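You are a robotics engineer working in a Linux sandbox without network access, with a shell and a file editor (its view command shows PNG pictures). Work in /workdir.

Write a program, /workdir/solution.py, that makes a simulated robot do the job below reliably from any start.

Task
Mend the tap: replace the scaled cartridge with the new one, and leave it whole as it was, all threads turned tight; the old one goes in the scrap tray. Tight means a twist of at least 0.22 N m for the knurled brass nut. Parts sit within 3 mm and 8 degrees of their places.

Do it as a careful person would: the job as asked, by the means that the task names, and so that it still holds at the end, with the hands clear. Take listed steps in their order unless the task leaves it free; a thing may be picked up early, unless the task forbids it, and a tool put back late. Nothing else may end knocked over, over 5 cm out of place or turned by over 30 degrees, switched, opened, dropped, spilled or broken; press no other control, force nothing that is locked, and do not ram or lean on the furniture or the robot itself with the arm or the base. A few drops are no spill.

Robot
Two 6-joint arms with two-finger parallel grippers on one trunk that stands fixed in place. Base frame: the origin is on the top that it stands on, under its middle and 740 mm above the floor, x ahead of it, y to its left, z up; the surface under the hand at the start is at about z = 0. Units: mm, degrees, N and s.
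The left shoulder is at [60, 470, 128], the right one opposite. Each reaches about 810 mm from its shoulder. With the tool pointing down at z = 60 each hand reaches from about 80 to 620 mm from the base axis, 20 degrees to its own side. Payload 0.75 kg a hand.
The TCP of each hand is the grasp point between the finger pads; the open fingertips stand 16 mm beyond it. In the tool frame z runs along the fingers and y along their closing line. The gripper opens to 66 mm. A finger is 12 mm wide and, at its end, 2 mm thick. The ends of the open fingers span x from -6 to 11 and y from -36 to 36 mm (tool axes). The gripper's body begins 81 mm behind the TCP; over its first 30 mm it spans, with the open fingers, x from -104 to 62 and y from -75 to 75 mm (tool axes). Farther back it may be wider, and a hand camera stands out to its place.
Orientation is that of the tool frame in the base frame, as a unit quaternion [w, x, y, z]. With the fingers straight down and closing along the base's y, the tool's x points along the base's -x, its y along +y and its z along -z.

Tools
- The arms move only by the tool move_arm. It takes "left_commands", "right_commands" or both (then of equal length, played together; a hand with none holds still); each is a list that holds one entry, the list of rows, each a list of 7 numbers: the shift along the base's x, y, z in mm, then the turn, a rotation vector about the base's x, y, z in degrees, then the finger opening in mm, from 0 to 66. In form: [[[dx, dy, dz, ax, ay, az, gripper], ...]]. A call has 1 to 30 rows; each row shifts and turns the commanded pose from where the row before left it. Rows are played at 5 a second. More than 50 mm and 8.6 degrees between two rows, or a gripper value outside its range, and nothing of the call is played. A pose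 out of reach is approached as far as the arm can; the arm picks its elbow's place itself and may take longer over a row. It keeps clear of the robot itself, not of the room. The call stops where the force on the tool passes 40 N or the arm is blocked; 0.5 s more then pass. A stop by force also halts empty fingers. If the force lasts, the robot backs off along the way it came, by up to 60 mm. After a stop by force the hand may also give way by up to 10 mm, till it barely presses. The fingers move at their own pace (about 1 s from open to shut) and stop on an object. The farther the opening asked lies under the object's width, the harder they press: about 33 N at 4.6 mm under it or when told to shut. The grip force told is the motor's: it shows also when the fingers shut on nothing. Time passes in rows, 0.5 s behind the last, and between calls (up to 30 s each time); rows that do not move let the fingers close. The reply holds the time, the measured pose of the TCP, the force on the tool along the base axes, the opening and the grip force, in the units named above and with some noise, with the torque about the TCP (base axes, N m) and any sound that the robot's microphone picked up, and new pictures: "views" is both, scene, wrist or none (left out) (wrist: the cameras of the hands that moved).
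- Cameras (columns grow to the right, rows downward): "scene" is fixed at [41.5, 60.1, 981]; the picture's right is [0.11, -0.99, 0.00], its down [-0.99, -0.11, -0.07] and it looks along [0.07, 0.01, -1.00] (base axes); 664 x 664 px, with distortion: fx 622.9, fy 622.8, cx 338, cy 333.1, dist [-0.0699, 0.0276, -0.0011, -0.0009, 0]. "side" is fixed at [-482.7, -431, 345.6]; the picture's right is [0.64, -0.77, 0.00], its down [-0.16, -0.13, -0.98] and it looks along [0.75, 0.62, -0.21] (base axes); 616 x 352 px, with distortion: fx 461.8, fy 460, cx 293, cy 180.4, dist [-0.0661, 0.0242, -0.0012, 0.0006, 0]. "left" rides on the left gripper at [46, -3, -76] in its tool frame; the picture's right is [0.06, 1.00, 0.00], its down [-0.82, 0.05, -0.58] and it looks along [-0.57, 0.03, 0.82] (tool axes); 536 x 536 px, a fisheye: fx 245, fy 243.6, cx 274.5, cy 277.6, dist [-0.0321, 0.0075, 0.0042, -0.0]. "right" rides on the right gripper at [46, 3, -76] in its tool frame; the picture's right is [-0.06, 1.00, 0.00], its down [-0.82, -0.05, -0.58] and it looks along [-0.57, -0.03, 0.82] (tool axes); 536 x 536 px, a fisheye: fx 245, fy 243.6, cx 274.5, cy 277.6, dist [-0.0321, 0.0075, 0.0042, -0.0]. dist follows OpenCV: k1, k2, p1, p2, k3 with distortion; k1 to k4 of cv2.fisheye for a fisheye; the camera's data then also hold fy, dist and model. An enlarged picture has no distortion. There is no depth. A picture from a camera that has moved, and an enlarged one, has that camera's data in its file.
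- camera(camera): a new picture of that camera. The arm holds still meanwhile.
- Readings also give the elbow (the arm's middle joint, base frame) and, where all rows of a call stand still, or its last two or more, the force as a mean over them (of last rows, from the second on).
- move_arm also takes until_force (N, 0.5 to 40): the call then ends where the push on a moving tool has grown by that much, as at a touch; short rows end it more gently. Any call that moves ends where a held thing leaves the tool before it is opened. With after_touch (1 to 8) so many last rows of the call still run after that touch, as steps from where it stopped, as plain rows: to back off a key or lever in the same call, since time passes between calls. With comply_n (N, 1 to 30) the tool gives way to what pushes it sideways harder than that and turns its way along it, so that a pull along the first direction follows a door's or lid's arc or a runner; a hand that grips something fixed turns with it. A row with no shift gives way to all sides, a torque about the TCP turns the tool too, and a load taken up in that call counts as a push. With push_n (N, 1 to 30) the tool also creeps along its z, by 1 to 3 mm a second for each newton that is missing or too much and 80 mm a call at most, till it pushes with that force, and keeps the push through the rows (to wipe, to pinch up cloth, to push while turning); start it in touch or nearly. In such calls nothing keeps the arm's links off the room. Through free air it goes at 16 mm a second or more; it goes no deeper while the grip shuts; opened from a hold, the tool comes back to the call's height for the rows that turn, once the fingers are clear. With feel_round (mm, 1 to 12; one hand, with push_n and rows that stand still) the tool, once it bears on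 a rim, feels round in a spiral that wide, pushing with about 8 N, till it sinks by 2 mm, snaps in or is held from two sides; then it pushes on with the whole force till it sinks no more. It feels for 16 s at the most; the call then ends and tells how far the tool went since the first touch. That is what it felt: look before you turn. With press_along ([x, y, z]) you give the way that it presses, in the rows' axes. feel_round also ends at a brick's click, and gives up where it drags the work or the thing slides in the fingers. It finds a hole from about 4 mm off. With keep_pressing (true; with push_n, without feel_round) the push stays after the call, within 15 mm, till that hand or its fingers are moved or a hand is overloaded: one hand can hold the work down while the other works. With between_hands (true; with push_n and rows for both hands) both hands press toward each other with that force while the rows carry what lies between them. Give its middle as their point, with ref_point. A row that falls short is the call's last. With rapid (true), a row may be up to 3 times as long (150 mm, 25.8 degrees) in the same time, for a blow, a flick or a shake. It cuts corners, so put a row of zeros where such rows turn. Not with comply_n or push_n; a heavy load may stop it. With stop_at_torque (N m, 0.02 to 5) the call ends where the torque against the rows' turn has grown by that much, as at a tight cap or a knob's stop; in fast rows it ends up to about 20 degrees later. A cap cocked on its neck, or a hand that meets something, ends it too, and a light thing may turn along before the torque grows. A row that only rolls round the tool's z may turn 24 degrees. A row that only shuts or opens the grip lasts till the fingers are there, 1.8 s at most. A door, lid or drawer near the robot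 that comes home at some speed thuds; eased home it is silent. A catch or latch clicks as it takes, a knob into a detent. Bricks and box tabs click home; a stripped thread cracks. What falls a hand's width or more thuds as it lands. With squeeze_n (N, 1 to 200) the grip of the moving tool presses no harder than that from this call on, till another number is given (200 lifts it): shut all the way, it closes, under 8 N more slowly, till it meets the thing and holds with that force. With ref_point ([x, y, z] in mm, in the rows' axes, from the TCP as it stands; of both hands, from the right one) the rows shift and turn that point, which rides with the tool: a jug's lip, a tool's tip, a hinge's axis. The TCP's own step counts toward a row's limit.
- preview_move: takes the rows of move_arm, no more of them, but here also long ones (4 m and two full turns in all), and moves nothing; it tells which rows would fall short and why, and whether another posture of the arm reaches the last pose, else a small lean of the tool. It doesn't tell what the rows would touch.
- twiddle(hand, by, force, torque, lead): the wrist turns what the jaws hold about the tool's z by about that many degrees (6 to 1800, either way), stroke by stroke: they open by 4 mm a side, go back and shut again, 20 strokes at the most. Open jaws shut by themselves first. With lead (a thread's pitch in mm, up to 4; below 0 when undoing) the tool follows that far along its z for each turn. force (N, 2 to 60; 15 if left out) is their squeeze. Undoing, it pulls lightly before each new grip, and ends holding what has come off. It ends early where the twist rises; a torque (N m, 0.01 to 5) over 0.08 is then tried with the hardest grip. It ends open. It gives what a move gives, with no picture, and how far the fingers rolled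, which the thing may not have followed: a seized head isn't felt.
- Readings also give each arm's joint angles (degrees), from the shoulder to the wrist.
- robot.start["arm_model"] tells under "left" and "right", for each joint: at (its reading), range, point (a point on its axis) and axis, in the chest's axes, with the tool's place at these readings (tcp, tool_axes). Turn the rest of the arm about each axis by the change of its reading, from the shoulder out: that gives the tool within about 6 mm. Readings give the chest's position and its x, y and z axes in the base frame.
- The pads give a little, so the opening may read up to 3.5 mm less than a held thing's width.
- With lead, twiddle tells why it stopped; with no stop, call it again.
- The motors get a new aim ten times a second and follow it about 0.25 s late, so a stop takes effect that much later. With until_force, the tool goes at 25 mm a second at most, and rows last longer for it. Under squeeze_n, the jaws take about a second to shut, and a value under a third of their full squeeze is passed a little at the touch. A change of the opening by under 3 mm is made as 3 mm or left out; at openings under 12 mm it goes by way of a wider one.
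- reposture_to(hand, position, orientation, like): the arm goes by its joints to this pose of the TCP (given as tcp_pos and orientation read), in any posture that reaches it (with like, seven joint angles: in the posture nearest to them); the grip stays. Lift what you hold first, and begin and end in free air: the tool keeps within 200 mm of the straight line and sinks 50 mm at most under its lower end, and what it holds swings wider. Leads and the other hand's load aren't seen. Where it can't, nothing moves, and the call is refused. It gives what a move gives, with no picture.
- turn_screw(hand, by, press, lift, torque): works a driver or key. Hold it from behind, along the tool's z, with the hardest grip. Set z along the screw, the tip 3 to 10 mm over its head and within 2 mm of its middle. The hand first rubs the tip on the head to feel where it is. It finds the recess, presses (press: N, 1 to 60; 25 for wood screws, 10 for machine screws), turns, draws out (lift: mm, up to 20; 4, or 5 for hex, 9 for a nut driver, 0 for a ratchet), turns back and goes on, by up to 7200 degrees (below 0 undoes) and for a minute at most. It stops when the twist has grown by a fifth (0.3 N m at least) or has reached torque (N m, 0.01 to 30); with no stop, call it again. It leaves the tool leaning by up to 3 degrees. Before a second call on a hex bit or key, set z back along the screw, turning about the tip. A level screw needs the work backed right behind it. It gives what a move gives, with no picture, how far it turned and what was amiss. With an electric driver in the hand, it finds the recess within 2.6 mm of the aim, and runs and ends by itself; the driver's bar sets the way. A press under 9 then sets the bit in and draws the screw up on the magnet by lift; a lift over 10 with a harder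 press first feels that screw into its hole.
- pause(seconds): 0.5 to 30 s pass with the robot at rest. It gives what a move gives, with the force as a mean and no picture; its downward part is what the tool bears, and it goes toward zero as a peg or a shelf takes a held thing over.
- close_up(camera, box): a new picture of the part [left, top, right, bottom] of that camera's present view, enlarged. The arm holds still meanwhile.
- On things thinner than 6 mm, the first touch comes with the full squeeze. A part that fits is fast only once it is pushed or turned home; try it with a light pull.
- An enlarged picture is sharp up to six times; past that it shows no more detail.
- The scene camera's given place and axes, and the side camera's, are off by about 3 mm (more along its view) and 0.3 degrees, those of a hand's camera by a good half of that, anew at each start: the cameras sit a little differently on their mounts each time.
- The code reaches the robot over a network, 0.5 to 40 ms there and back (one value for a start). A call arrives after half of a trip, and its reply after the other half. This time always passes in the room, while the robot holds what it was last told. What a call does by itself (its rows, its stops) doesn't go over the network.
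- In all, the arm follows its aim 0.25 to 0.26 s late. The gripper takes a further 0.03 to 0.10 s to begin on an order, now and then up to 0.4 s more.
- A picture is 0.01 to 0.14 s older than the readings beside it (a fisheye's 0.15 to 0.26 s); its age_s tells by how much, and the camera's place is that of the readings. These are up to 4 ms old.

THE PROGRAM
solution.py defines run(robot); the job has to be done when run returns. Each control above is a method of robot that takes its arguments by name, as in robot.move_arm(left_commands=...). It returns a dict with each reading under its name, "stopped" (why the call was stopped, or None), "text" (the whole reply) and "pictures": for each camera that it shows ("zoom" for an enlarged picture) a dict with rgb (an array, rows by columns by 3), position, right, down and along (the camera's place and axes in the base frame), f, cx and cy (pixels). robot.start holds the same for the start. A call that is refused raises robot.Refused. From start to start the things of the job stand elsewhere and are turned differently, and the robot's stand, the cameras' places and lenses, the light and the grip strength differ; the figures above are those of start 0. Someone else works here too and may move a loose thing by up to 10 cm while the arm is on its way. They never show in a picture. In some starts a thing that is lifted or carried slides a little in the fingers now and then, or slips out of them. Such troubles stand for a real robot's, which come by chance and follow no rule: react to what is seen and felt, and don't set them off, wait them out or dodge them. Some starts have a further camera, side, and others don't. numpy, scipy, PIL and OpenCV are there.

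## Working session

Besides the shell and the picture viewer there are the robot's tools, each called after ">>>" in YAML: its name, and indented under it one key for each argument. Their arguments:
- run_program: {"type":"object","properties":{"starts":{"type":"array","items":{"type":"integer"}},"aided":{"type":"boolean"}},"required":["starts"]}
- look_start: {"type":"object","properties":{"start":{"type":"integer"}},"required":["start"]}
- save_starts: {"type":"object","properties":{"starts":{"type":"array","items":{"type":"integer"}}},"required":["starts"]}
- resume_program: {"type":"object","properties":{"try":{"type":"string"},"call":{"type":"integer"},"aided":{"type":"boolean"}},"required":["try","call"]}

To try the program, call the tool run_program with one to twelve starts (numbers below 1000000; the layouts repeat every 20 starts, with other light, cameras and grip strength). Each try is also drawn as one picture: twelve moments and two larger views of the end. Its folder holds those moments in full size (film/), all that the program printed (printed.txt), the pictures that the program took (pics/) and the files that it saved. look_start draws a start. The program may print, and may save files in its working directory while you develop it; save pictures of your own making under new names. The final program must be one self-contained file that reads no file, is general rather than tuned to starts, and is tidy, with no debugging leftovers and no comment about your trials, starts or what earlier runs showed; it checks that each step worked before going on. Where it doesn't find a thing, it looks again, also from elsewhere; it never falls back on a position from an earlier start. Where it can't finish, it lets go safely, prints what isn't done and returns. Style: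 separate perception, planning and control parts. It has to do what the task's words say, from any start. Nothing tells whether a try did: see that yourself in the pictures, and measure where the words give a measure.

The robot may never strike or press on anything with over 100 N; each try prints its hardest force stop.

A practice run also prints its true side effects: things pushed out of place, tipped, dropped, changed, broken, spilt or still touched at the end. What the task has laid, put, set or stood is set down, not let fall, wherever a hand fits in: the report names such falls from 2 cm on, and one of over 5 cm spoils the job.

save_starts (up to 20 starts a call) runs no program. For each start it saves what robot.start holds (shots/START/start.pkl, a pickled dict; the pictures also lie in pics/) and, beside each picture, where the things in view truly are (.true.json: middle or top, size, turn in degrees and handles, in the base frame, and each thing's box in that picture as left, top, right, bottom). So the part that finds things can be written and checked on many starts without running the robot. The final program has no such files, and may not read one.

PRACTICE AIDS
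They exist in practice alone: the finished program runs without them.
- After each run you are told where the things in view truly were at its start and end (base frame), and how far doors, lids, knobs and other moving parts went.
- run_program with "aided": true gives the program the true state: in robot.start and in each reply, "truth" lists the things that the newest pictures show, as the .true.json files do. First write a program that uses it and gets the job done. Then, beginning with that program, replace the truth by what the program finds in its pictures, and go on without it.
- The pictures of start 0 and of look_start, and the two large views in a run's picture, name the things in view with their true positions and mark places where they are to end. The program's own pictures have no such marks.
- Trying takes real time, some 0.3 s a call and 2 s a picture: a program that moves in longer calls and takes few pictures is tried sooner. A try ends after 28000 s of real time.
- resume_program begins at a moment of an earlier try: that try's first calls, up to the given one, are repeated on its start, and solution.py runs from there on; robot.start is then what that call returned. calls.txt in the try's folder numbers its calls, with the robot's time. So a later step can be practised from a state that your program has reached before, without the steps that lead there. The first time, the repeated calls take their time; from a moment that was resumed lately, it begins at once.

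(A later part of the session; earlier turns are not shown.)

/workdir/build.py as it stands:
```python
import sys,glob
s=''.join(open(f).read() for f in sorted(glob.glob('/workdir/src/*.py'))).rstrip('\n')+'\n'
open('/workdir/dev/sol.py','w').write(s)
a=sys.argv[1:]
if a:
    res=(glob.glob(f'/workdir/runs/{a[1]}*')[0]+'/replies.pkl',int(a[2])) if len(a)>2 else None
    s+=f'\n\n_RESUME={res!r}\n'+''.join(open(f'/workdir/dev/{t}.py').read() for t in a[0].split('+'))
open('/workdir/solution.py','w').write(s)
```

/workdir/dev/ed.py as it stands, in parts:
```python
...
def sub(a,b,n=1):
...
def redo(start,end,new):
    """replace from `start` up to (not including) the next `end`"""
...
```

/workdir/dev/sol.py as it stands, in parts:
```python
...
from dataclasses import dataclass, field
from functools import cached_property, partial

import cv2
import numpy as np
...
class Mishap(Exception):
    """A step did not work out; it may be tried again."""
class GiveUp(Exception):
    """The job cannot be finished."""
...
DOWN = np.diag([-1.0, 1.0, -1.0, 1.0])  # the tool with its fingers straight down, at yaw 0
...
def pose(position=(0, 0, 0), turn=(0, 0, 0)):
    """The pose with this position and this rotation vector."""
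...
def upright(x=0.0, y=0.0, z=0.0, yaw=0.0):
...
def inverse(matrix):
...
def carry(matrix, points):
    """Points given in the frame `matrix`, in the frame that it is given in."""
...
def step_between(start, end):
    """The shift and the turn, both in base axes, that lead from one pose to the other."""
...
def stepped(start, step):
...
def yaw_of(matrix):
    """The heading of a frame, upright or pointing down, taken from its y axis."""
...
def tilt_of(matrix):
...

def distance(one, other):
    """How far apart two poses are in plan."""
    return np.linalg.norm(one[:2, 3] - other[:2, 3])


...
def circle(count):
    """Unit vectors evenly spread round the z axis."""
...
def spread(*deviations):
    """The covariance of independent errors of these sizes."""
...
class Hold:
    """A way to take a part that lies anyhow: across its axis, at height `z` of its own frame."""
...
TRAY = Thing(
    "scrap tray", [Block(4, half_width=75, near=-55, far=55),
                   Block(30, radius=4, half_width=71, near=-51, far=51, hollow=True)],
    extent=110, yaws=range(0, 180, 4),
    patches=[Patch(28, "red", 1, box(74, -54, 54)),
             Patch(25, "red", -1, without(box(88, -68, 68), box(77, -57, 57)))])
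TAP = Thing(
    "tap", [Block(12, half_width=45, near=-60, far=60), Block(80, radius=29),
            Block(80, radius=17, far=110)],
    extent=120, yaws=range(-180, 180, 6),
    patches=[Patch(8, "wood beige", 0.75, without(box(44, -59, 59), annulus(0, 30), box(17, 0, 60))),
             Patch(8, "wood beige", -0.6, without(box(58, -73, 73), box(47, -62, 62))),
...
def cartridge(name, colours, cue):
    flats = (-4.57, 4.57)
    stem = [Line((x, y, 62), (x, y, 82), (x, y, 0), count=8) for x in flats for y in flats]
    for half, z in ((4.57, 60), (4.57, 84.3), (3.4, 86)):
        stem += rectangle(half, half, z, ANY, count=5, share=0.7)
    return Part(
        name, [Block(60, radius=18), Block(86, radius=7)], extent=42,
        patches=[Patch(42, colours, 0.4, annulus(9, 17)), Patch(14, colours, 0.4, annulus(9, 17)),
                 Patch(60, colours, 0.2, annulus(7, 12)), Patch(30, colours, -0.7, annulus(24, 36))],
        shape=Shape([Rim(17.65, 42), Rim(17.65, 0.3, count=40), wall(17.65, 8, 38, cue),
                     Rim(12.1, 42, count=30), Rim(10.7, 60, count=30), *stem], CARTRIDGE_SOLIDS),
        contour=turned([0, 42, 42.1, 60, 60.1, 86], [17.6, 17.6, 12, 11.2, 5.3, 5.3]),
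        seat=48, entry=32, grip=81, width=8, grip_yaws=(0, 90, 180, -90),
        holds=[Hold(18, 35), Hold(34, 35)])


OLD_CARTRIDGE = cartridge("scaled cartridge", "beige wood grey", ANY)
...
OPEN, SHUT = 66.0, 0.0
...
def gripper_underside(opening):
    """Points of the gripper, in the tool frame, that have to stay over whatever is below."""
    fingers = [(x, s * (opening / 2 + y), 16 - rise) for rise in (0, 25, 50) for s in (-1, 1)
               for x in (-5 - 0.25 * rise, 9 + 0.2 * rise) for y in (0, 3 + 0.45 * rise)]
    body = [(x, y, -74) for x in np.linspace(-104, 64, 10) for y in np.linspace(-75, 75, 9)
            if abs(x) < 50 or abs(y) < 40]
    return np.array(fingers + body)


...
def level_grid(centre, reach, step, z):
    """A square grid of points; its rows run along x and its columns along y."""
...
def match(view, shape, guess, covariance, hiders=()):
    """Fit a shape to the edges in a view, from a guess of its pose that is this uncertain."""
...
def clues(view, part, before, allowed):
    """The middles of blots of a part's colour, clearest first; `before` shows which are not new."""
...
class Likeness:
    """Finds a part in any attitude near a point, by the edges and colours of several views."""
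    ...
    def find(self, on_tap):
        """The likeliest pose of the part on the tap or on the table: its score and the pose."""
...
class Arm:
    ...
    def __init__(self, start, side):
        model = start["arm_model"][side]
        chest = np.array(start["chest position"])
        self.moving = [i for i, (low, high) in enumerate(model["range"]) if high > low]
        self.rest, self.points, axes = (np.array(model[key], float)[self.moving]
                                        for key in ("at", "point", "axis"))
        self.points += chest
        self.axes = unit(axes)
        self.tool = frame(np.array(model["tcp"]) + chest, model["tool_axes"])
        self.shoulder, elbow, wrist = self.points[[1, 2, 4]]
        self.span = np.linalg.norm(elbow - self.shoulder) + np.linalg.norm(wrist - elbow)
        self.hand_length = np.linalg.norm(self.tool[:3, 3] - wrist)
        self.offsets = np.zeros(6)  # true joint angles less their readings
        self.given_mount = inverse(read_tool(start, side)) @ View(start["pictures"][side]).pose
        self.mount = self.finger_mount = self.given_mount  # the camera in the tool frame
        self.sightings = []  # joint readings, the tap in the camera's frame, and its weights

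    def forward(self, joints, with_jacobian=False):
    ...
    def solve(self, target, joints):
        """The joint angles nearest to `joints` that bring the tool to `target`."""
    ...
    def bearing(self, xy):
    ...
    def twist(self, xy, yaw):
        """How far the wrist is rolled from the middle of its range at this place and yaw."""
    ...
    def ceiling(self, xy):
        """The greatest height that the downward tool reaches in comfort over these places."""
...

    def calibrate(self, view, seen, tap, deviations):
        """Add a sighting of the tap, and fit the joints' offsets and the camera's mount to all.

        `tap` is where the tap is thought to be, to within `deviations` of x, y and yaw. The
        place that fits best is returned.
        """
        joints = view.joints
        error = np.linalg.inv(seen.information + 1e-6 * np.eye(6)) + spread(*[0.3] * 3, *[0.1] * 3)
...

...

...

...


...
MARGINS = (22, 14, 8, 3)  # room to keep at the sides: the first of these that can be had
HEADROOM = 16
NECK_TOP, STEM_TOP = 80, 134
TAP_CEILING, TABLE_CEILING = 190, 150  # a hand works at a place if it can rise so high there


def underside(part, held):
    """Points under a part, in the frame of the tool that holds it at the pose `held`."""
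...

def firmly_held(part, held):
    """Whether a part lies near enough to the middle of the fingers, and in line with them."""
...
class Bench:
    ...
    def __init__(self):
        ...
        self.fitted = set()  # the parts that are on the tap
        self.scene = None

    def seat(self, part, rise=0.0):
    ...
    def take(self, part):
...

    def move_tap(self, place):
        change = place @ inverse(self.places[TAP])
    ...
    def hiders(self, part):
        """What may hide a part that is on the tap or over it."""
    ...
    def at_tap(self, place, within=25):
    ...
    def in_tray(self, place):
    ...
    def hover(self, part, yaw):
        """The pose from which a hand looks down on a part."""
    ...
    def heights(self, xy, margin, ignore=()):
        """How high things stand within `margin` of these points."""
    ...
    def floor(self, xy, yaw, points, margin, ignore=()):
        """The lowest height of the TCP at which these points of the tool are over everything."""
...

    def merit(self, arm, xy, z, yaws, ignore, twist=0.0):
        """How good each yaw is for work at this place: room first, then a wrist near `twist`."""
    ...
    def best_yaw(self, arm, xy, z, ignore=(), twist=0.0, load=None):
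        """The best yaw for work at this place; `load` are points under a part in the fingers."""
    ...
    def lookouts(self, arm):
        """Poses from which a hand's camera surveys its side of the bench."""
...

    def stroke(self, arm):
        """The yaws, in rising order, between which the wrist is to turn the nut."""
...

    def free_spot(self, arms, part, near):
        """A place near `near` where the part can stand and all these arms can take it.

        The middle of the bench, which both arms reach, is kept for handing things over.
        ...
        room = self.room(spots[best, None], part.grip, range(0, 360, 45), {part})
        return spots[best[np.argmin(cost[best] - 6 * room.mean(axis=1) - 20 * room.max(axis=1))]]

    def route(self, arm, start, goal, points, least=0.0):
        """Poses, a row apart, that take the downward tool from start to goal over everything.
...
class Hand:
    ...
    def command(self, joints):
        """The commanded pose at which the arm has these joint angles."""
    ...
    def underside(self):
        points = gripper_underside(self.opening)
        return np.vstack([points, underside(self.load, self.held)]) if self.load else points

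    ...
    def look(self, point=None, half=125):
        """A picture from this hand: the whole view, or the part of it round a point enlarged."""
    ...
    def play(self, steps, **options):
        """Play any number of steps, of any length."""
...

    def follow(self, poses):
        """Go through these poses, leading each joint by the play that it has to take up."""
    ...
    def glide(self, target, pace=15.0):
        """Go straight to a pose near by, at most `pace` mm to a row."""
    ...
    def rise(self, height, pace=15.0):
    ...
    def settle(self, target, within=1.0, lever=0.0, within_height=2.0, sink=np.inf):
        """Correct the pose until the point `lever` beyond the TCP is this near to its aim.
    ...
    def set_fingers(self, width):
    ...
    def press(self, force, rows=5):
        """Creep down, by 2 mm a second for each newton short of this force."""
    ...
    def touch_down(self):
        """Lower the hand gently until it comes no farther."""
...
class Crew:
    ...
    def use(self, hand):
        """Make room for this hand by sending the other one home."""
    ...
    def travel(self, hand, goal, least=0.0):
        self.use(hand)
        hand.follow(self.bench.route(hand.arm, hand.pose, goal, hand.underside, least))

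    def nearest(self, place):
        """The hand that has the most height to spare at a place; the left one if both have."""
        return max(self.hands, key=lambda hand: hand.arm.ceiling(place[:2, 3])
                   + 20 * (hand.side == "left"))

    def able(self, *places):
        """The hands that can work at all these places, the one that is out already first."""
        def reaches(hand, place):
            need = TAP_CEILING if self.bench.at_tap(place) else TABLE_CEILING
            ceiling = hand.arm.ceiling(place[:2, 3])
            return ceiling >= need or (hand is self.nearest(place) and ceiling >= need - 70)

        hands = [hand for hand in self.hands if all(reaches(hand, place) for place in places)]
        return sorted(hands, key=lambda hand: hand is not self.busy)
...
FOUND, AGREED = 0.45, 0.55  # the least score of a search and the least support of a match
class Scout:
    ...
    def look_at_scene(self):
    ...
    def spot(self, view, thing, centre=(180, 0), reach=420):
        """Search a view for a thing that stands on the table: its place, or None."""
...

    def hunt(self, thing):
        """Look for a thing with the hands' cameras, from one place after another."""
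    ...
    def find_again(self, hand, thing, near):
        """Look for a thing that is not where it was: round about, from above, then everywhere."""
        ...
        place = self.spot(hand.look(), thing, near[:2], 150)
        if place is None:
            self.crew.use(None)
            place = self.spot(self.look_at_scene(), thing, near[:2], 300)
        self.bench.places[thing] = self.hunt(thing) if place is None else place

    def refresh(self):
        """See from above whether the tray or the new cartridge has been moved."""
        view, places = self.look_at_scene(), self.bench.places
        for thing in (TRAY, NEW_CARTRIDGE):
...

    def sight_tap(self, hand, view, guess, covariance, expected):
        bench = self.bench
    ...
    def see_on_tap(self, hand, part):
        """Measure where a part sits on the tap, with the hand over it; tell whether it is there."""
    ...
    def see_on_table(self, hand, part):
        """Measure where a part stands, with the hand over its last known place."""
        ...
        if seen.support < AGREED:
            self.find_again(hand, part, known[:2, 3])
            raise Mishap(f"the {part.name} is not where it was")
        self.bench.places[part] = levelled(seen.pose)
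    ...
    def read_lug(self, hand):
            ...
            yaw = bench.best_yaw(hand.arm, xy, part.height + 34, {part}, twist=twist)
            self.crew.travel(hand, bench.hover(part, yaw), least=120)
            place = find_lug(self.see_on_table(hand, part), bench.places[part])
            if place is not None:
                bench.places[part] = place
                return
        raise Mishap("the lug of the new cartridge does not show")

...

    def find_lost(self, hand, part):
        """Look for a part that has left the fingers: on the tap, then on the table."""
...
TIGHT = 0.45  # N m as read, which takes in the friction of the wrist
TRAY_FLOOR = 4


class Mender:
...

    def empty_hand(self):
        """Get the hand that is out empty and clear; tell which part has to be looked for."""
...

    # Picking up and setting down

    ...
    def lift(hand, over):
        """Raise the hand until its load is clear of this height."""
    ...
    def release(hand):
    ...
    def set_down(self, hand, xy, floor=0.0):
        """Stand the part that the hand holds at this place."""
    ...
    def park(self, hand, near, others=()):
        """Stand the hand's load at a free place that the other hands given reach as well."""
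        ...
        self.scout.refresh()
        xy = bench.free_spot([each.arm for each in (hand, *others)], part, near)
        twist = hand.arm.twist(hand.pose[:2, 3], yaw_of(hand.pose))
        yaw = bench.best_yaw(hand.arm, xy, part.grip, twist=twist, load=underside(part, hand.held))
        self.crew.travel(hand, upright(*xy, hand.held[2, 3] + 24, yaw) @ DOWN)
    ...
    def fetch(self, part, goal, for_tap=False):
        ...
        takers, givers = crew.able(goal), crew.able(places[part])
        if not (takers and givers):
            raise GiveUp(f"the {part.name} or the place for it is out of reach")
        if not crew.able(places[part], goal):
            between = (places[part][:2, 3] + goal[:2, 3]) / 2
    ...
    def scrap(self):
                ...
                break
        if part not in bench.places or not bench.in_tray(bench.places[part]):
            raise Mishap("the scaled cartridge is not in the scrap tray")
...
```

```bash
cd /workdir; cat dev/ex21.py dev/dr.py dev/fall2.py dev/fall3.py dev/ed.py dev/sum.py; ls runs | tail -20; ls shots
```

```text
def _truth(part,truth):
    key={'new cartridge':'cartridge','scaled cartridge':'scaled','dome cover':'dome'}.get(part.name,part.name)
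    for t in truth or []:
        if 'centre' in t and (t['name']==key if key=='cartridge' else key in t['name']): return t
def _run(robot):
    m=Mender(robot); b,crew,sc=m.bench,m.crew,m.scout; rng=_rng(robot); data=[]
    sc.survey()
    try:
      for part in (*COVERS,OLD_CARTRIDGE,NEW_CARTRIDGE):
        _DROP[part]=[rng.uniform(5,70)]
        try:
            if part is NEW_CARTRIDGE:
                hand=m.fetch(part,b.places[TAP]); m.line_up(hand)
            else: m.take_off(part)
            continue
        except Mishap as e: print('  ',e)
        hand=crew.busy; at=hand.pose.copy(); m.empty_hand(); b.take(part); hand.set_fingers(OPEN)
        first=hand.look(); t=_truth(part,_ST['truth'])
        crew.use(None); scene=sc.look_at_scene(); t=_truth(part,_ST['truth']) or t
        print(f' DROP {part.name} at {at[:3,3]} tap {b.places[TAP][:2,3]} -> {t}')
        if t is None or t['centre'][2]<-5: continue
        c=np.array(t['centre']); u=scene.pixels(carry(inverse(scene.pose),c)); corner=np.clip(u-55,0,scene.size-111).astype(int)
        zoom=View(robot.close_up(camera='scene',box=[*corner.tolist(),*(corner+110).tolist()])['pictures']['zoom']); zoom.table_colour=scene.table_colour
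        hand=crew.nearest(upright(*c)); views=[]
        if not hand.arm.sightings:
            try: sc.calibrate(hand)
            except Mishap as e: print('  ',e)
        z=min(max(t['foot_top_z'][1]+60,160),hand.arm.ceiling(c))
        aim=c+np.r_[rng.normal(0,5,2),0]
        for tw in (0,110,-110):
            try:
                if not np.isfinite(z): break
                yaw=b.best_yaw(hand.arm,aim[:2],z,twist=tw)
                crew.travel(hand,upright(*aim[:2],z,yaw)@DOWN,least=z); views.append(_vd(hand.look(aim))); t=_truth(part,_ST['truth']) or t
            except Mishap as e: print('  ',e)
        data.append(dict(part=part.name,truth=t,at=at,first=_vd(first),scene=_vd(scene),scene0=_vd(b.scene),zoom=_vd(zoom),views=views,places={k.name:v for k,v in b.places.items()},fitted=[p.name for p in b.fitted]))
        if np.linalg.norm(c[:2]-b.places[TAP][:2,3])<25 and c[2]>40:
            if t['tilt']>8 or part is NEW_CARTRIDGE: break
            sc.find_lost(hand,part); m.attempt(partial(m.take_off,part))
        else:
            b.places[Thing('junk',[Block(t['foot_top_z'][1],radius=45)])]=upright(*c[:2])
    finally: _pk.dump(data,open('drops.pkl','wb'))
from tools import *
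def drops(pat='037'):
    out=[]
    for d in sorted(glob.glob(f'/workdir/runs/{pat}*')):
        for e in pickle.load(open(d+'/drops.pkl','rb')):
            e['run']=d.split('start')[-1]; out.append(e)
    return out
def vw(d): return view_of({'view':d})
def bgr(v,g=.75): return (255*(v.rgb[...,::-1]/255.)**g).astype(np.uint8)
from dr import *
import time
CEN={'lever':(0,32,18.5)}
def setup(e):
    pl=e['places']; return [vw(d) for d in e['views'][:2]],[(BOARD,pl['tap'])]+[(SHAPES[n],pl[n]) for n in e['fitted']]
def one(i):
    e=D[i]; part=PARTS[e['part']]; t=e['truth']; c=np.array(t['centre']); views,hid=setup(e); ontap=c[2]>60
    xy=e['places']['tap'][:2,3] if ontap else c[:2]+np.random.default_rng(i).uniform(-8,8,2)
    t0=time.time(); s,P=Likeness(views,part,np.r_[xy,100 if ontap else 20],hid).find(ontap)
    err=carry(P,CEN.get(part.name,(0,0,part.height/2)))-c
    bad=abs(tilt_of(P)-t['tilt'])>10 and part is not RING or np.abs(err).max()>7
    return f"{i} {part.name[:4]} t{t['tilt']}/{tilt_of(P):.0f} s{s:.2f}"+(f" BAD{np.round(err)}" if bad else ''),crop(overlay(views[0],[(part.contour,P,hid)]),views[0],c,130),time.time()-t0
def neg(a):
    i,name,ontap=a; e=D[i]; views,hid=setup(e); c=np.array(e['truth']['centre'])
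    s,P=Likeness(views,PARTS[name],np.r_[c[:2],100 if ontap else 20],hid).find(ontap); return f"{i}:{name[:4]}{'T' if ontap else ''} {s:.2f} z{P[2,3]:.0f} t{tilt_of(P):.0f}"
D=drops()
if __name__=='__main__':
    from multiprocessing import Pool
    if sys.argv[1:]==['neg']:
        A=[(25,'lever',1),(41,'lever',1),(9,'dome cover',1),(21,'dome cover',1),(5,'nut',1),(43,'nut',1),(44,'ring',1),(6,'ring',1),(44,'new cartridge',1),(0,'dome cover',0),(22,'dome cover',0),(3,'lever',0),(20,'lever',0),(11,'lever',0),(4,'scaled cartridge',0),(14,'nut',0),(28,'nut',0),(7,'scaled cartridge',0),(8,'ring',0),(25,'lever',0),(25,'dome cover',0),(5,'nut',0),(5,'scaled cartridge',0),(43,'dome cover',0),(37,'dome cover',0)]
        print(*Pool(2).map(neg,A,1),sep=' | ')
    else:
        idx=[int(a) for a in sys.argv[1:]] or [i for i in range(len(D)) if i not in(2,17,35,38)]
        R=Pool(2).map(one,idx,1); print(*[r[0] for r in R],sep=' | '); print(max(r[2] for r in R))
        save([r[1] for r in R],8,200,[str(i) for i in idx])
from dr import *
D=drops(); out=[]; ims=[]
for i,e in enumerate(D):
    part=PARTS[e['part']]; b=Bench(); c=np.array(e['truth']['centre'])
    for n,p in e['places'].items():
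        if n!='junk': b.places[PARTS[n]]=p
    for f in D[:i]:
        if f['run']==e['run'] and f['truth']['centre'][2]<60: b.places[Thing('j',[Block(30,radius=45 if f['part']=='lever' else 25)])]=upright(*f['truth']['centre'][:2])
    allowed=lambda xy:b.heights(xy,8,{TRAY})<20
    v,v0=vw(e['scene']),vw(e['scene0'])
    C=clues(v,part,v0,allowed); d=[int(np.linalg.norm(x-c[:2])) for x in C[:4]]
    C2=clues(vw(e['first']),part,None,allowed); d2=[int(np.linalg.norm(x-c[:2])) for x in C2[:4]]
    print(i,part.name[:5],'TAP' if c[2]>60 else '',d,len(C),'hand',d2,len(C2),end=' | ' if i%2==0 else '\n')
    if sys.argv[1:] and str(i) in sys.argv[1:]:
        im=bgr(v).copy()
        for k,x in enumerate(C[:5]): cv2.putText(im,str(k),tuple(v.pixels(carry(inverse(v.pose),[*x,20])).astype(int).tolist()),0,.7,(255,0,255),2)
        ims.append(im)
if ims: save(ims,3,520)
import glob
def sub(a,b,n=1):
    hits=[f for f in sorted(glob.glob('/workdir/src/*.py')) if a in open(f).read()]
    assert len(hits)==1,(hits,a); s=open(hits[0]).read(); assert n==0 or s.count(a)==n,(s.count(a),a); open(hits[0],'w').write(s.replace(a,b))
def redo(start,end,new):
    """replace from `start` up to (not including) the next `end`"""
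    hits=[f for f in sorted(glob.glob('/workdir/src/*.py')) if start in open(f).read()]
    assert len(hits)==1,(hits,start); s=open(hits[0]).read(); assert s.count(start)==1,start; i=s.index(start); j=s.index(end,i+len(start)) if end else len(s); open(hits[0],'w').write(s[:i]+new+s[j:])
import sys,glob,re,pickle,numpy as np
import os; LOW=float(os.environ.get('LOW',.0))
for pat in sys.argv[1:]:
  for d in sorted(glob.glob(f'/workdir/runs/{pat}*')):
    try: L=open(d+'/log.txt').read().splitlines()
    except FileNotFoundError: continue
    step='';out=[];st={}
    want=False
    for l in L:
        if want and ' true ' in l: out.append('        -> '+l.strip()[:40]+' ... '+l[l.index(' true '):]); want=False
        if 'left the tool' in l and '!!' in l: want=True; l=re.sub(r'\(\w+ hand\): the held.*measured one','LEFT',l)
        elif 'left the tool' in l: continue
        if not l.startswith(' '): step=l.replace('take off the','-').replace('fit the','+').replace('put the scaled cartridge into the scrap tray','scrap').replace(' ','')[:6]; continue
        if not l.startswith('   ') and f'[{step}] {l.strip()}' not in out: out.append(f'[{step}] {l.strip()}')
        if ' stir ' in l: st[step]=st.get(step,0)+1
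        if '!!' in l and 'torque grew' not in l and '/ snap' not in l and '/ pop' not in l: out.append(f'[{step}] {l.strip()[:130]}')
    G=pickle.load(open(d+'/log.pkl','rb')); mins={}
    for i,e in enumerate(G):
        if e['kind']=='match':
            same=i+1<len(G) and G[i+1]['kind']=='match' and G[i+1]['name']==e['name'] and G[i+1]['by']=='best_match' and e['support']<=.8
            if not same and e['support']<LOW: out.append(f"low #{e['n']} {e['name']} {e['by']} {e['support']:.2f}")
            if e['by']=='see_load' and e['support']>.6:
                dd=np.linalg.inv(e['guess'])@e['pose']; t=np.degrees(np.arccos(min(dd[2,2],1)))
                if t>6 or np.linalg.norm(dd[:3,3])>7: out.append(f"slide #{e['n']} {e['name']} {np.round(dd[:3,3],1)} {t:.0f}deg")
    print(d.split('/')[-1],'stirs',st,'|',[l for l in L if not l.startswith(' ')][-1][:70]); 
    for o in out[:14]: print('     ',o)
035_start18
035_start19
035_start20
035_start21
035_start22
035_start23
035_start24
036_start11
037_start0
037_start10
037_start13
037_start14
037_start16
037_start17
037_start19
037_start2
037_start3
037_start5
037_start7
037_start9
0
1
10
11
12
13
14
15
16
17
18
19
2
3
4
5
6
7
8
9
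```

```bash
cd /workdir; grep -h -i "left the tool\|slid\|slip" runs/03[145]*/trace.txt | cut -c1-330; grep -l -i "left the tool" runs/03[145]*/trace.txt
```

```text
c114 t171.8 l n9 [  0.    0.    0.    1.4   3.3 180. ] w0  -> [ 86.5  44.1 106.5] F[ 0.2 -2.6  0.6] Mz0.04 o0.0 stopped in row 8 (left hand): the held thing left the tool; the commanded pose is now the measured one 
c139 t219.3 l n12 [-114.6 -100.   -76.9    1.     0.5  -22.2] w0  -> [227.9  55.4 177.4] F[ 0.7 -3.5  1.6] Mz0.04 o0.0 stopped in row 4 (left hand): the held thing left the tool; the commanded pose is now the measured one 
c105 t159.9 l n11 [ 1.7  4.  65.8 -0.7 -0.1  0.2] w0  -> [273.6 104.7 164.7] F[-0.9 -0.3 -2.4] Mz0.04 o3.4 stopped in row 8 (left hand): the held thing left the tool; the commanded pose is now the measured one 
c27 t39.6 l n13 [-150.6   20.8 -127.5    0.5    0.2  -18.5] w0  -> [196.6 115.1 133.6] F[ 0.8 -2.2  1.3] Mz-0.09 o0.0 stopped in row 6 (left hand): the held thing left the tool; the commanded pose is now the measured one thud
c141 t217.7 l n8 [-3.2 -1.9 56.3 -1.2 -1.  -0.4] w0  -> [267.3  51.8 170.6] F[ 0.4 -0.8 -2.3] Mz-0.04 o0.0 stopped in row 7 (left hand): the held thing left the tool; the commanded pose is now the measured one 
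c189 t293.0 r n10 [-168.7  -13.     9.     0.1    0.3   15.9] w0  -> [134.6 -51.9  99.7] F[ 0.7  3.2 -0.4] Mz0.03 o0.0 stopped in row 7 (right hand): the held thing left the tool; the commanded pose is now the measured one 
runs/031_start0/trace.txt
runs/034_start13/trace.txt
runs/034_start8/trace.txt
runs/034_start9/trace.txt
runs/035_start22/trace.txt
runs/035_start24/trace.txt
```

```bash
cd /workdir; cp -r src src_v37; cat > src/e3_leaning.py <<'EOF'
# ======================================================================================
# Planning: grips with a leaning hand, for parts that have fallen over or stand awkwardly
# ======================================================================================

MOST_LEAN = 52


def wide_opening(part):
    return min(part.holds[0].width + 22, OPEN)


def standing(part, held, most=MOST_LEAN):
    """The pose of the tool in which its load rests on the origin, as upright as it can be had."""
    slant = np.degrees(np.arctan2(held[0, 2], -held[2, 2]))
    for lean in np.linspace(np.clip(slant, -most, most), 0, 14):
        tool = pose(turn=(0, lean, 0)) @ DOWN
        x, y, _ = carry(tool @ held, [0, 0, part.middle[2]])
        tool[:3, 3] = -x, -y, -carry(tool @ held, part.body)[:, 2].min()
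        if carry(tool, gripper_underside(wide_opening(part)))[:, 2].min() > 5:
            break
    return tool


def tilt_cost(tilt):
    """The trouble that is left when a part is set down so tilted; past 45 it ends on its side."""
    return np.interp(tilt, (0, 20, 45, 60, 100, 180), (0, 10, 70, 90, 90, 250))


def ways_in(bench, arm, options, points):
    """The ways into those of these poses that are clear and in reach, the cheapest first."""
    for _, tool in sorted(options, key=lambda option: option[0]):
        way = bench.swing(arm, tool, points)
        if all(bench.clearance(each, points) for each in way[:-1]) and arm.reaches(way):
            yield way


def grasps(bench, arm, part, placed):
    """Ways to take a part that lies at this pose, such that it can be stood up afterwards."""
    gripper, options = gripper_underside(wide_opening(part)), []
    for hold in part.holds:
        slants = [slant for slant in range(-180, 180, 10)
                  if hold.slants[0] <= abs(slant) <= hold.slants[1]]
        for yaw, slant, short in product(hold.yaws, slants, (3, 8, 13)):
            tool = (placed @ upright(z=hold.z, yaw=yaw) @ pose(turn=(0, slant, 0)) @ DOWN
                    @ upright(z=-short))
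            slope = abs(tool[2, 1])
            room = lean_of(tool) < MOST_LEAN and slope < 0.5 and bench.clearance(tool, gripper)
            if room:
                held = inverse(tool) @ placed
                cost = (tilt_cost(tilt_of(standing(part, held) @ held)) + 100 * slope + 1.5 * short
                        + 0.2 * lean_of(tool) + 0.5 * abs(hold.z - part.middle[2]) - room)
                options.append((cost, tool))
    return ways_in(bench, arm, options, gripper)


def landings(bench, arm, part, held, near):
    """Ways to set down a load that lies aslant in the fingers, at a free place."""
    gripper, options = gripper_underside(wide_opening(part)), []
    spots = bench.free_spots([arm], part, near)[:40:2]
    for most in (MOST_LEAN, 40, 25, 0):
        rest = standing(part, held, most)
        for (rank, xy), yaw in product(enumerate(spots), range(0, 360, 20)):
            tool = upright(*xy, 0, yaw) @ rest
            room = bench.clearance(upright(z=4) @ tool, gripper)
            if room:
                options.append((tilt_cost(tilt_of(rest @ held)) + 0.5 * rank - room, tool))
    return ways_in(bench, arm, options, np.vstack([gripper, hull(part, held)]))


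EOF
cd dev; cat > /tmp/e.py <<'EOF'
from ed import *
sub("from functools import cached_property, partial\n","from functools import cached_property, partial\nfrom itertools import islice, product\n")
sub('''def distance(one, other):''','''def lean_of(tool):
    """How far a tool is from pointing straight down."""
    return tilt_of(tool @ DOWN)


def distance(one, other):''')
sub('''    return np.array(fingers + body)
''','''    return np.vstack([fingers, body, *(circle(8) * 40 - [0, 0, back] for back in (130, 180))])
''')
sub("holds=[Hold(18, 35), Hold(34, 35)])","holds=[Hold(18, 35), Hold(34, 35), Hold(53, 23)])")
# arm
sub('''        self.rest, self.points, axes = (np.array(model[key], float)[self.moving]
                                        for key in ("at", "point", "axis"))
''','''        self.rest, self.ranges, self.points, axes = (np.array(model[key], float)[self.moving]
                                                     for key in ("at", "range", "point", "axis"))
''')
sub('''    def calibrate(self, view, seen, tap, deviations):''','''    def reaches(self, poses):
        """Whether the tool can go through these poses, of which the first is a downward one."""
        place, joints = poses[0][:3, 3], self.rest
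        yaws = self.bearing(place) + np.linspace(0, self.twist(place, yaw_of(poses[0])), 3)
        for target in [upright(*place, yaw) @ DOWN for yaw in yaws] + poses[1:]:
            joints = self.solve(target, joints)
            leeway = np.min((self.ranges - joints[:, None]) * [-1, 1])
            miss = np.abs(step_between(self.forward(joints), target)).max()
            stretch = np.linalg.norm(carry(target, [0, 0, -self.hand_length]) - self.shoulder)
            if miss > 1 or leeway < 8 or abs(joints[4]) < 15 or stretch > self.span - 8:
                return False
        return True

    def calibrate(self, view, seen, tap, deviations):''')
# bench
redo('def underside(part, held):','def firmly_held','''def hull(part, held):
    """Points round a part, in the frame of the tool that holds it at the pose `held`."""
    points = [circle(8) * block.radius + [0, y, z] for block in part.blocks
              for y in np.arange(block.near, block.far + 1, 18) for z in (0, block.top)]
    return carry(held, np.vstack([*points, np.zeros(3)]))


''')
sub("load=underside(part, hand.held)","load=hull(part, hand.held)")
sub("underside(self.load, self.held)]","hull(self.load, self.held)]")
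sub('''        self.scene = None
''','''        self.lost = {}  # parts that are not known to stand ready, and where they were last
        self.scene = None
''')
sub('''    def move_tap(self, place):''','''    def lose(self, part, last):
        self.take(part)
        self.lost[part] = last.copy()

    def move_tap(self, place):''')
sub('''    def merit(self, arm, xy, z, yaws, ignore, twist=0.0):''','''    def clearance(self, tool, points):
        """The widest of the margins that these points of a tool have in any pose of it."""
        points = carry(tool, points)
        return next((margin for margin in MARGINS
                     if np.all(points[:, 2] > self.heights(points[:, :2], margin) + 4)), 0)

    def cramped(self, part):
        """Whether a part stands so that a hand cannot come straight down on it."""
        place = self.places[part]
        yaws = yaw_of(place) + np.array(part.grip_yaws or range(0, 360, 10))
        return not self.room(place[:2, 3], place[2, 3] + part.grip, yaws, {part}).any()

    def admits(self, part, placed):
        """Whether a part can lie so: on the tap over its seat, or else clear of other things."""
        if self.at_tap(placed, within=45) and carry(placed, part.middle)[2] > 60:
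            return carry(placed, part.middle)[2] > part.seat + part.middle[2] - 3
        body = carry(placed, part.body)
        return np.mean(self.heights(body[:, :2], -3) > body[:, 2] + 4) < 0.15

    def merit(self, arm, xy, z, yaws, ignore, twist=0.0):''')
sub('''    def stroke(self, arm):''','''    def peepholes(self, arm, point):
        """Two poses, well apart, from which a hand's camera sees what lies at this point."""
        options, yaws = [], np.arange(-180, 180, 30.0)
        for xy in level_grid(point, 120, 40, 0).reshape(-1, 3)[:, :2]:
            z = min(arm.ceiling(xy), max(point[2] + 110, 160))
            if z > point[2] + 80:
                for yaw, merit in zip(yaws, self.merit(arm, xy, z - HEADROOM, yaws, ())):
                    tool = upright(*xy, z, yaw) @ DOWN
                    x, y, _ = carry(inverse(tool), point)
                    if -45 < x < 110 and abs(y) < 130 and merit > 20:
                        options.append((merit - np.hypot(x, y), tool))
        tools = [tool for _, tool in sorted(options, key=lambda option: -option[0])]
        return tools[:1] + [tool for tool in tools
                            if distance(tool @ arm.mount, tools[0] @ arm.mount) > 70][:1]

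    def stroke(self, arm):''')
sub('''    def free_spot(self, arms, part, near):
        """A place near `near` where the part can stand and all these arms can take it.
''','''    def free_spots(self, arms, part, near):
        """Places near `near`, the best first, where the part can stand and these arms take it.
''')
sub("return spots[best[np.argmin(cost[best] - 6 * room.mean(axis=1) - 20 * room.max(axis=1))]]","return spots[best[np.argsort(cost[best] - 6 * room.mean(axis=1) - 20 * room.max(axis=1))]]")
sub("xy = bench.free_spot([each.arm for each in (hand, *others)], part, near)","xy = bench.free_spots([each.arm for each in (hand, *others)], part, near)[0]")
sub('''    def route(self, arm, start, goal, points, least=0.0):''','''    def swing(self, arm, tool, points):
        """The way into a leaning pose: from a downward one round to over it, then straight down."""
        z = max(tool[2, 3], 196 if self.at_tap(tool, within=60) else 125)
        xy, yaw = tool[:2, 3] - 120 * tool[:2, 2], yaw_of(tool)
        clear = self.floor(xy, np.array(yaw), points, MARGINS[1]) + HEADROOM
        start = upright(*xy, max(min(z, arm.ceiling(xy)), clear), yaw) @ DOWN
        step = step_between(start, upright(z=z - tool[2, 3]) @ tool)
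        return [stepped(start, share * step) for share in np.linspace(0, 1, 4)] + [tool]

    def route(self, arm, start, goal, points, least=0.0):''')
# hand
sub('''    def follow(self, poses):''','''    def can_follow(self, poses):
        """Ask the robot whether it can take the tool through these poses."""
        joints = [self.joints]
        for target in poses:
            joints.append(self.arm.solve(target, joints[-1] + self.arm.offsets) - self.arm.offsets)
        commands = [self.command(each) for each in joints]
        rows = [[*map(float, step), self.width] for step in map(step_between, commands, commands[1:])]
        reply = self.robot.preview_move(**{f"{self.side}_commands": [rows]})
        return "every row is in reach" in reply["text"]

    def follow(self, poses):''')
# crew
sub('''        self.use(hand)
        hand.follow(self.bench.route(hand.arm, hand.pose, goal, hand.underside, least))
''','''        self.use(hand)
        if lean_of(hand.pose) > 12:
            start, *_, over, _ = self.bench.swing(hand.arm, hand.pose, hand.underside)
            hand.glide(over, pace=10)
            hand.glide(start)
        hand.follow(self.bench.route(hand.arm, hand.pose, goal, hand.underside, least))

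    def swing_in(self, hand, ways):
        """Bring a hand over the end of the first way that the robot can go; give that end."""
        for way in islice(ways, 0, 24, 2):
            self.travel(hand, way[0], least=125)
            if hand.can_follow(way[1:]):
                hand.glide(way[-2])
                return way[-1]
        return None
''')
# scout
redo('    def hunt(self, thing):','    def refresh(self):','''    def look_round(self):
        """Views of the bench through the hands' cameras, from one place after another."""
        for hand in sorted(self.crew.hands, key=lambda hand: hand is not self.crew.busy):
            for goal in self.bench.lookouts(hand.arm):
                self.crew.travel(hand, goal, least=goal[2, 3])
                yield hand.look()

    def hunt(self, thing):
        """Look for a thing all over the bench: from above, then through the hands' cameras."""
        self.crew.use(None)
        for view in chain([self.look_at_scene()], self.look_round(), self.look_round()):
            place = self.spot(view, thing)
            if place is not None:
                self.bench.places[thing] = place
                return
        raise GiveUp(f"the {thing.name} is nowhere to be seen")

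''')
sub("import islice, product","import chain, islice, product")
sub("                bench.places[thing] = self.hunt(thing)\n","                self.hunt(thing)\n")
sub('''            self.find_again(hand, part, known[:2, 3])
            raise Mishap(f"the {part.name} is not where it was")''','''            self.bench.lose(part, known)
            raise Mishap(f"the {part.name} does not stand where it was")''')
redo('    def find_lost(self, hand, part):',None,'''    # Parts that have slipped, fallen over or been moved

    def leads(self, part):
        """Points where a lost part may lie, the likeliest first."""
        bench = self.bench
        last, crown = bench.lost[part], np.r_[bench.places[TAP][:2, 3], 100]

        def blots(view, before=None):
            found = clues(view, part, before, lambda xy: bench.heights(xy, 8, {TRAY}) < 20)
            return [np.r_[xy, 20] for xy in found]

        self.crew.use(None)
        from_above = blots(self.look_at_scene(), bench.scene)
        yield from from_above[:1]
        yield crown if bench.at_tap(last, within=50) else np.r_[last[:2, 3], 20]
        yield from [*from_above[1:2], crown, *from_above[2:4]]
        for view in self.look_round():
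            place = self.spot(view, part)
            yield from blots(view)[:1] if place is None else [np.r_[place[:2, 3], 20]]

    def examine(self, part, point):
        """Look at a point from two sides: how much a pose there is like the part, and that pose."""
        bench, hand = self.bench, self.crew.nearest(pose(point))
        self.make_ready(hand)
        views = []
        for goal in bench.peepholes(hand.arm, point):
            self.crew.travel(hand, goal, least=goal[2, 3])
            views.append(hand.look(point))
        if len(views) < 2:
            return 0.0, None
        score, placed = Likeness(views, part, point, bench.hiders(part)).find(on_tap=point[2] > 60)
        return score * bench.admits(part, placed), placed

    def locate(self, part):
        """The pose of a lost part. The more leads have been followed, the less proof is asked."""
        best, followed = (0.0, None), []
        for point in self.leads(part):
            if all(np.linalg.norm(point - other) > 30 for other in followed):
                best = max(best, self.examine(part, point), key=lambda each: each[0])
                if best[0] > max(0.26 - 0.06 * len(followed), 0.1):
                    return best[1]
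                followed.append(point)
        raise GiveUp(f"the {part.name} is nowhere to be seen")

    def find_lost(self, part):
        """Look for a lost part. Give its pose if it cannot be left to be taken from above."""
        bench, crew = self.bench, self.crew
        tap = bench.places[TAP]
        if bench.at_tap(bench.lost[part], within=50):
            hand = crew.nearest(tap)
            yaw = bench.best_yaw(hand.arm, tap[:2, 3], 190, bench.fitted)
            crew.travel(hand, upright(*tap[:2, 3], 190, yaw) @ DOWN, least=190)
            if self.see_on_tap(hand, part):
                return None
        placed = self.locate(part)
        middle = placed @ pose(part.middle)
        place = upright(*placed[:2, 3], TRAY_FLOOR * bench.in_tray(middle), yaw_of(placed))
        if part is OLD_CARTRIDGE and bench.in_tray(middle):
            bench.places[part] = upright(*middle[:2, 3], TRAY_FLOOR)
            return None
        if tilt_of(placed) < 20 and placed[2, 3] < 12 and crew.able(place):
            hand, bench.places[part] = crew.nearest(place), place
            yaw = bench.best_yaw(hand.arm, place[:2, 3], part.height + 34, {part})
            with suppress(Mishap):
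                crew.travel(hand, bench.hover(part, yaw), least=120)
                self.see_on_table(hand, part)
                if not bench.cramped(part):
                    return None
        bench.lose(part, middle)
        return placed

    def see_lying(self, hand, part, placed):
        """Correct the position of a part that lies anyhow, as seen from where the hand is now."""
        middle = carry(placed, part.middle)
        seen = match(hand.look(middle), part.contour, placed, spread(3, 3, 3, 2, 2, 2),
                     self.bench.hiders(part))
        return pose((carry(seen.pose, part.middle) - middle) * (seen.support > FOUND))


''')
sub('''    def sight_tap(self, hand, view, guess, covariance, expected):''','''    def make_ready(self, hand):
        if not hand.arm.sightings:
            self.calibrate(hand)

    def sight_tap(self, hand, view, guess, covariance, expected):''')
sub('''        if not hand.arm.sightings:
            scout.calibrate(hand)
''','''        scout.make_ready(hand)
''')
sub("TRAY_FLOOR = 4\n","")
sub("NECK_TOP, STEM_TOP = 80, 134\n","NECK_TOP, STEM_TOP, TRAY_FLOOR = 80, 134, 4\n")
# mender
redo('    def empty_hand(self):','    # Picking up and setting down','''    # After a mishap

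    def recover(self):
        self.empty_hand()
        for part in list(self.bench.lost):
            self.rescue(part)

    def empty_hand(self):
        """Get the hand that is out empty and clear."""
        hand, bench = self.crew.busy, self.bench
        if hand is None:
            return
        hand.set_fingers(hand.width)
        part = hand.load
        if part and hand.opening > 4:
            if part in bench.lost:
                return self.land(hand)
            if part not in bench.places:
                if bench.at_tap(hand.pose):
                    self.lift(hand, STEM_TOP)
                return self.park(hand, hand.pose[:2, 3])
            hand.touch_down()
        if part:
            bench.lose(part, hand.pose)
        self.let_go(hand)

    @staticmethod
    def let_go(hand):
        """Open the fingers wide and raise the hand."""
        hand.play([np.array([0, 0, 2.5, 0, 0, 0])])
        hand.set_fingers(OPEN)
        hand.load = None
        hand.rise(max(min(hand.arm.ceiling(hand.pose[:2, 3]), 190) - hand.pose[2, 3], 0))

    def rescue(self, part):
        """Find a lost part, and stand it up at a free place unless it stands well as it is."""
        for _ in range(5):
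            placed = self.scout.find_lost(part)
            if placed is None:
                del self.bench.lost[part]
                return
            self.land(self.pick_leaning(part, placed))
        raise Mishap(f"the {part.name} does not come to stand")

    def pick_leaning(self, part, placed):
        """Take a part that lies anyhow, and give the hand that holds it."""
        crew = self.crew
        for hand in sorted(crew.hands, key=lambda hand: hand is not crew.nearest(placed)):
            self.scout.make_ready(hand)
            hand.width = wide_opening(part)
            tool = crew.swing_in(hand, grasps(self.bench, hand.arm, part, placed))
            if tool is not None:
                break
        else:
            raise Mishap(f"no hand can get at the {part.name}")
        over, goal = hand.pose, self.scout.see_lying(hand, part, placed) @ tool
        hand.settle(upright(z=45) @ goal, within=2.5)
        hand.glide(upright(z=8) @ goal, pace=8)
        hand.settle(upright(z=8) @ goal, within=1.5)
        hand.glide(goal, pace=4)
        hand.set_fingers(SHUT)
        if all(abs(hand.opening - hold.width) > 6 for hold in part.holds):
            raise Mishap(f"the {part.name} is not between the fingers as it should be")
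        hand.rise(over[2, 3] - goal[2, 3], pace=8)
        hand.load, hand.held = part, inverse(tool) @ placed
        return hand

    def land(self, hand):
        """Set down a load that lies aslant in the fingers; pressing swings it onto its foot."""
        bench, part = self.bench, hand.load
        near = bench.places[TAP][:2, 3]
        tool = self.crew.swing_in(hand, landings(bench, hand.arm, part, hand.held, near))
        if tool is None:
            raise GiveUp(f"there is no free place for the {part.name}")
        hand.glide(upright(z=16) @ tool, pace=10)
        hand.touch_down()
        hand.press(10)
        hand.press(1)
        bench.lose(part, hand.load_pose @ pose(part.middle))
        self.release(hand)

''')
sub('''        self.crew.travel(hand, bench.hover(part, yaw), least=120)
        if not fitted:
            scout.see_on_table(hand, part)
        elif not scout.see_on_tap(hand, part):
            raise Mishap(f"the {part.name} does not show on the tap")
''','''        if not fitted and bench.cramped(part):
            bench.lose(part, bench.places[part])
            raise Mishap(f"there is no room to take the {part.name} from above")
        self.crew.travel(hand, bench.hover(part, yaw), least=120)
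        if not fitted:
            scout.see_on_table(hand, part)
        elif not scout.see_on_tap(hand, part):
            bench.lose(part, bench.places[part])
            raise Mishap(f"the {part.name} does not show on the tap")
''')
sub('''        if not (takers and givers):
            raise GiveUp(f"the {part.name} or the place for it is out of reach")
''','''        if not takers:
            raise GiveUp(f"the place for the {part.name} is out of reach")
        if not givers:
            self.bench.lose(part, places[part])
            raise Mishap(f"the {part.name} is too far away to be taken from above")
''')
redo('''            if place is None:
                raise Mishap("the scrap tray is not where it was")''','''        if part not in bench.places or not''','''            if place is None:
                self.scout.hunt(TRAY)
                continue
            bench.places[TRAY] = place
            if distance(place, known) < 15:
                self.set_down(hand, place[:2, 3], TRAY_FLOOR)
                break
''')
EOF
python /tmp/e.py 2>&1 | tail -5; PYTHONPATH=. python /tmp/e.py; cd ..; python build.py dbg; cat dev/tools.py | head -50
```

```text
Traceback (most recent call last):
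  File "/tmp/e.py", line 1, in <module>
    from ed import *
ModuleNotFoundError: No module named 'ed'
import sys,os,pickle,glob,json; sys.path.insert(0,'/workdir'); sys.path.insert(0,'/workdir/dev')
from sol import *
import sol,mont
np.set_printoptions(precision=2,suppress=True,linewidth=190)
def overlay(view,items,S=1,gamma=.75):
    im=(255*(view.rgb[...,::-1]/255.)**gamma).astype(np.uint8); im=cv2.resize(im,None,fx=S,fy=S,interpolation=cv2.INTER_CUBIC)
    for k,it in enumerate(items):
        shape,placed=it[:2]; hid=it[2] if len(it)>2 else ()
        tc=inverse(view.pose)@placed; P=shape.outline(inverse(tc)[:3,3],[(o,inverse(w)@placed) for o,w in hid])[0]; L=carry(tc,P); L=L[view.shows(L)]
        for u in view.pixels(L): cv2.circle(im,tuple(np.round(((u+.5)*S-.5)*8).astype(int).tolist()),8,[(255,0,255),(0,255,255),(255,255,0)][k%3],-1,cv2.LINE_AA,3)
    return im
def save(ims,cols,size,labels=None,f='b'):
    p=f'/workdir/view/{f}.png'
    if os.path.exists(p): os.remove(p)
    mont.montage(ims,p,cols,size,labels or ['']*len(ims))
def rtool(r,s):
    M=pose(r[s+'_tcp_pos']); M[:3,:3]=Rotation.from_quat(np.roll(r[s+'_orientation'],-1)).as_matrix(); return M
def gfit(build,p0,sig,rounds=((12,(6,4,3,2)),(6,(3,2,1.5)),(3,(1.5,1,1)),(3,(1,.7,.7))),init=None):
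    """build(p) -> [(view, shape, placed, hiders)]"""
    p0=np.array(p0,float); p=p0.copy() if init is None else init.copy(); info=np.diag(1/np.array(sig,float)**2)
    for reach,widths in rounds:
        items=build(p); var=[build(p+1e-3*e) for e in np.eye(len(p))]; rows=[]; own=[]
        for i,(v,sh,pl,hid) in enumerate(items):
            tc=inverse(v.pose)@pl; eye=inverse(tc)[:3,3]
            P,Tn,O,cue=Shape(sh.edges).outline(eye); V=sh.outline(eye,[(o,inverse(w)@pl) for o,w in hid])[0]
            g=np.repeat(np.arange(len(sh.edges)),[len(e.trace(eye)[0]) for e in sh.edges])
            vis=set(map(tuple,V)); ok=np.array([tuple(x) in vis for x in P])&v.shows(carry(tc,P))
            if ok.sum()<3: continue
            f=lambda X:v.pixels(carry(tc,X[ok])); uv=f(P); n=(f(P+.01*Tn)-uv)[:,::-1]*[-1,1]; n/=np.linalg.norm(n,axis=1)[:,None]+1e-12
            n[((f(P+.01*O)-uv)*n).sum(1)<0]*=-1; A=np.zeros((len(uv),len(p)))
            for k,it in enumerate(var):
                v2,s2,p2,_=it[i]
                if np.array_equal(p2,pl) and s2.edges==sh.edges: continue
                t2=inverse(v.pose)@p2; P2=np.concatenate([e.trace(eye)[0] for e in s2.edges]); A[:,k]=((v.pixels(carry(t2,P2[ok]))-uv)*n).sum(1)/1e-3
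            rows.append((A,*edges_across(v,uv,n,cue[ok],np.full(len(uv),float(reach))),g[ok],np.full(len(uv),i)))
        A,pos,st,g,vi=[np.concatenate(x) for x in zip(*rows)]; x=np.zeros(len(p))
        for sg in np.repeat(widths,2):
            l=st*np.exp(-.5*((pos-(A@x)[:,None])/sg)**2); w=l/(l.sum(-1,keepdims=True)+.15)/max(sg,1)**2
            H=A.T@(A*w.sum(1)[:,None])+info; x=np.linalg.solve(H,A.T@(w*pos).sum(1)-info@(p-p0))
        p+=x
    s=l.max(1)
    print('edge support',np.array([s[g==k].mean() if (g==k).any() else -1 for k in range(g.max()+1)])); print('view support',np.array([s[vi==k].mean() for k in np.unique(vi)]))
    return p,np.sqrt(np.diag(np.linalg.inv(H)))
def logs(run):
    out={}
    for e in pickle.load(open(glob.glob(f'/workdir/runs/{run}*')[0]+'/log.pkl','rb')): out[e['n']]=e
    return out
def view_of(e):
    v=View.__new__(View); v.__dict__.update(e['view']); v.rgb=cv2.imdecode(e['view']['rgb'],1); return v
def crop(im,v,P,half,S=1):
```

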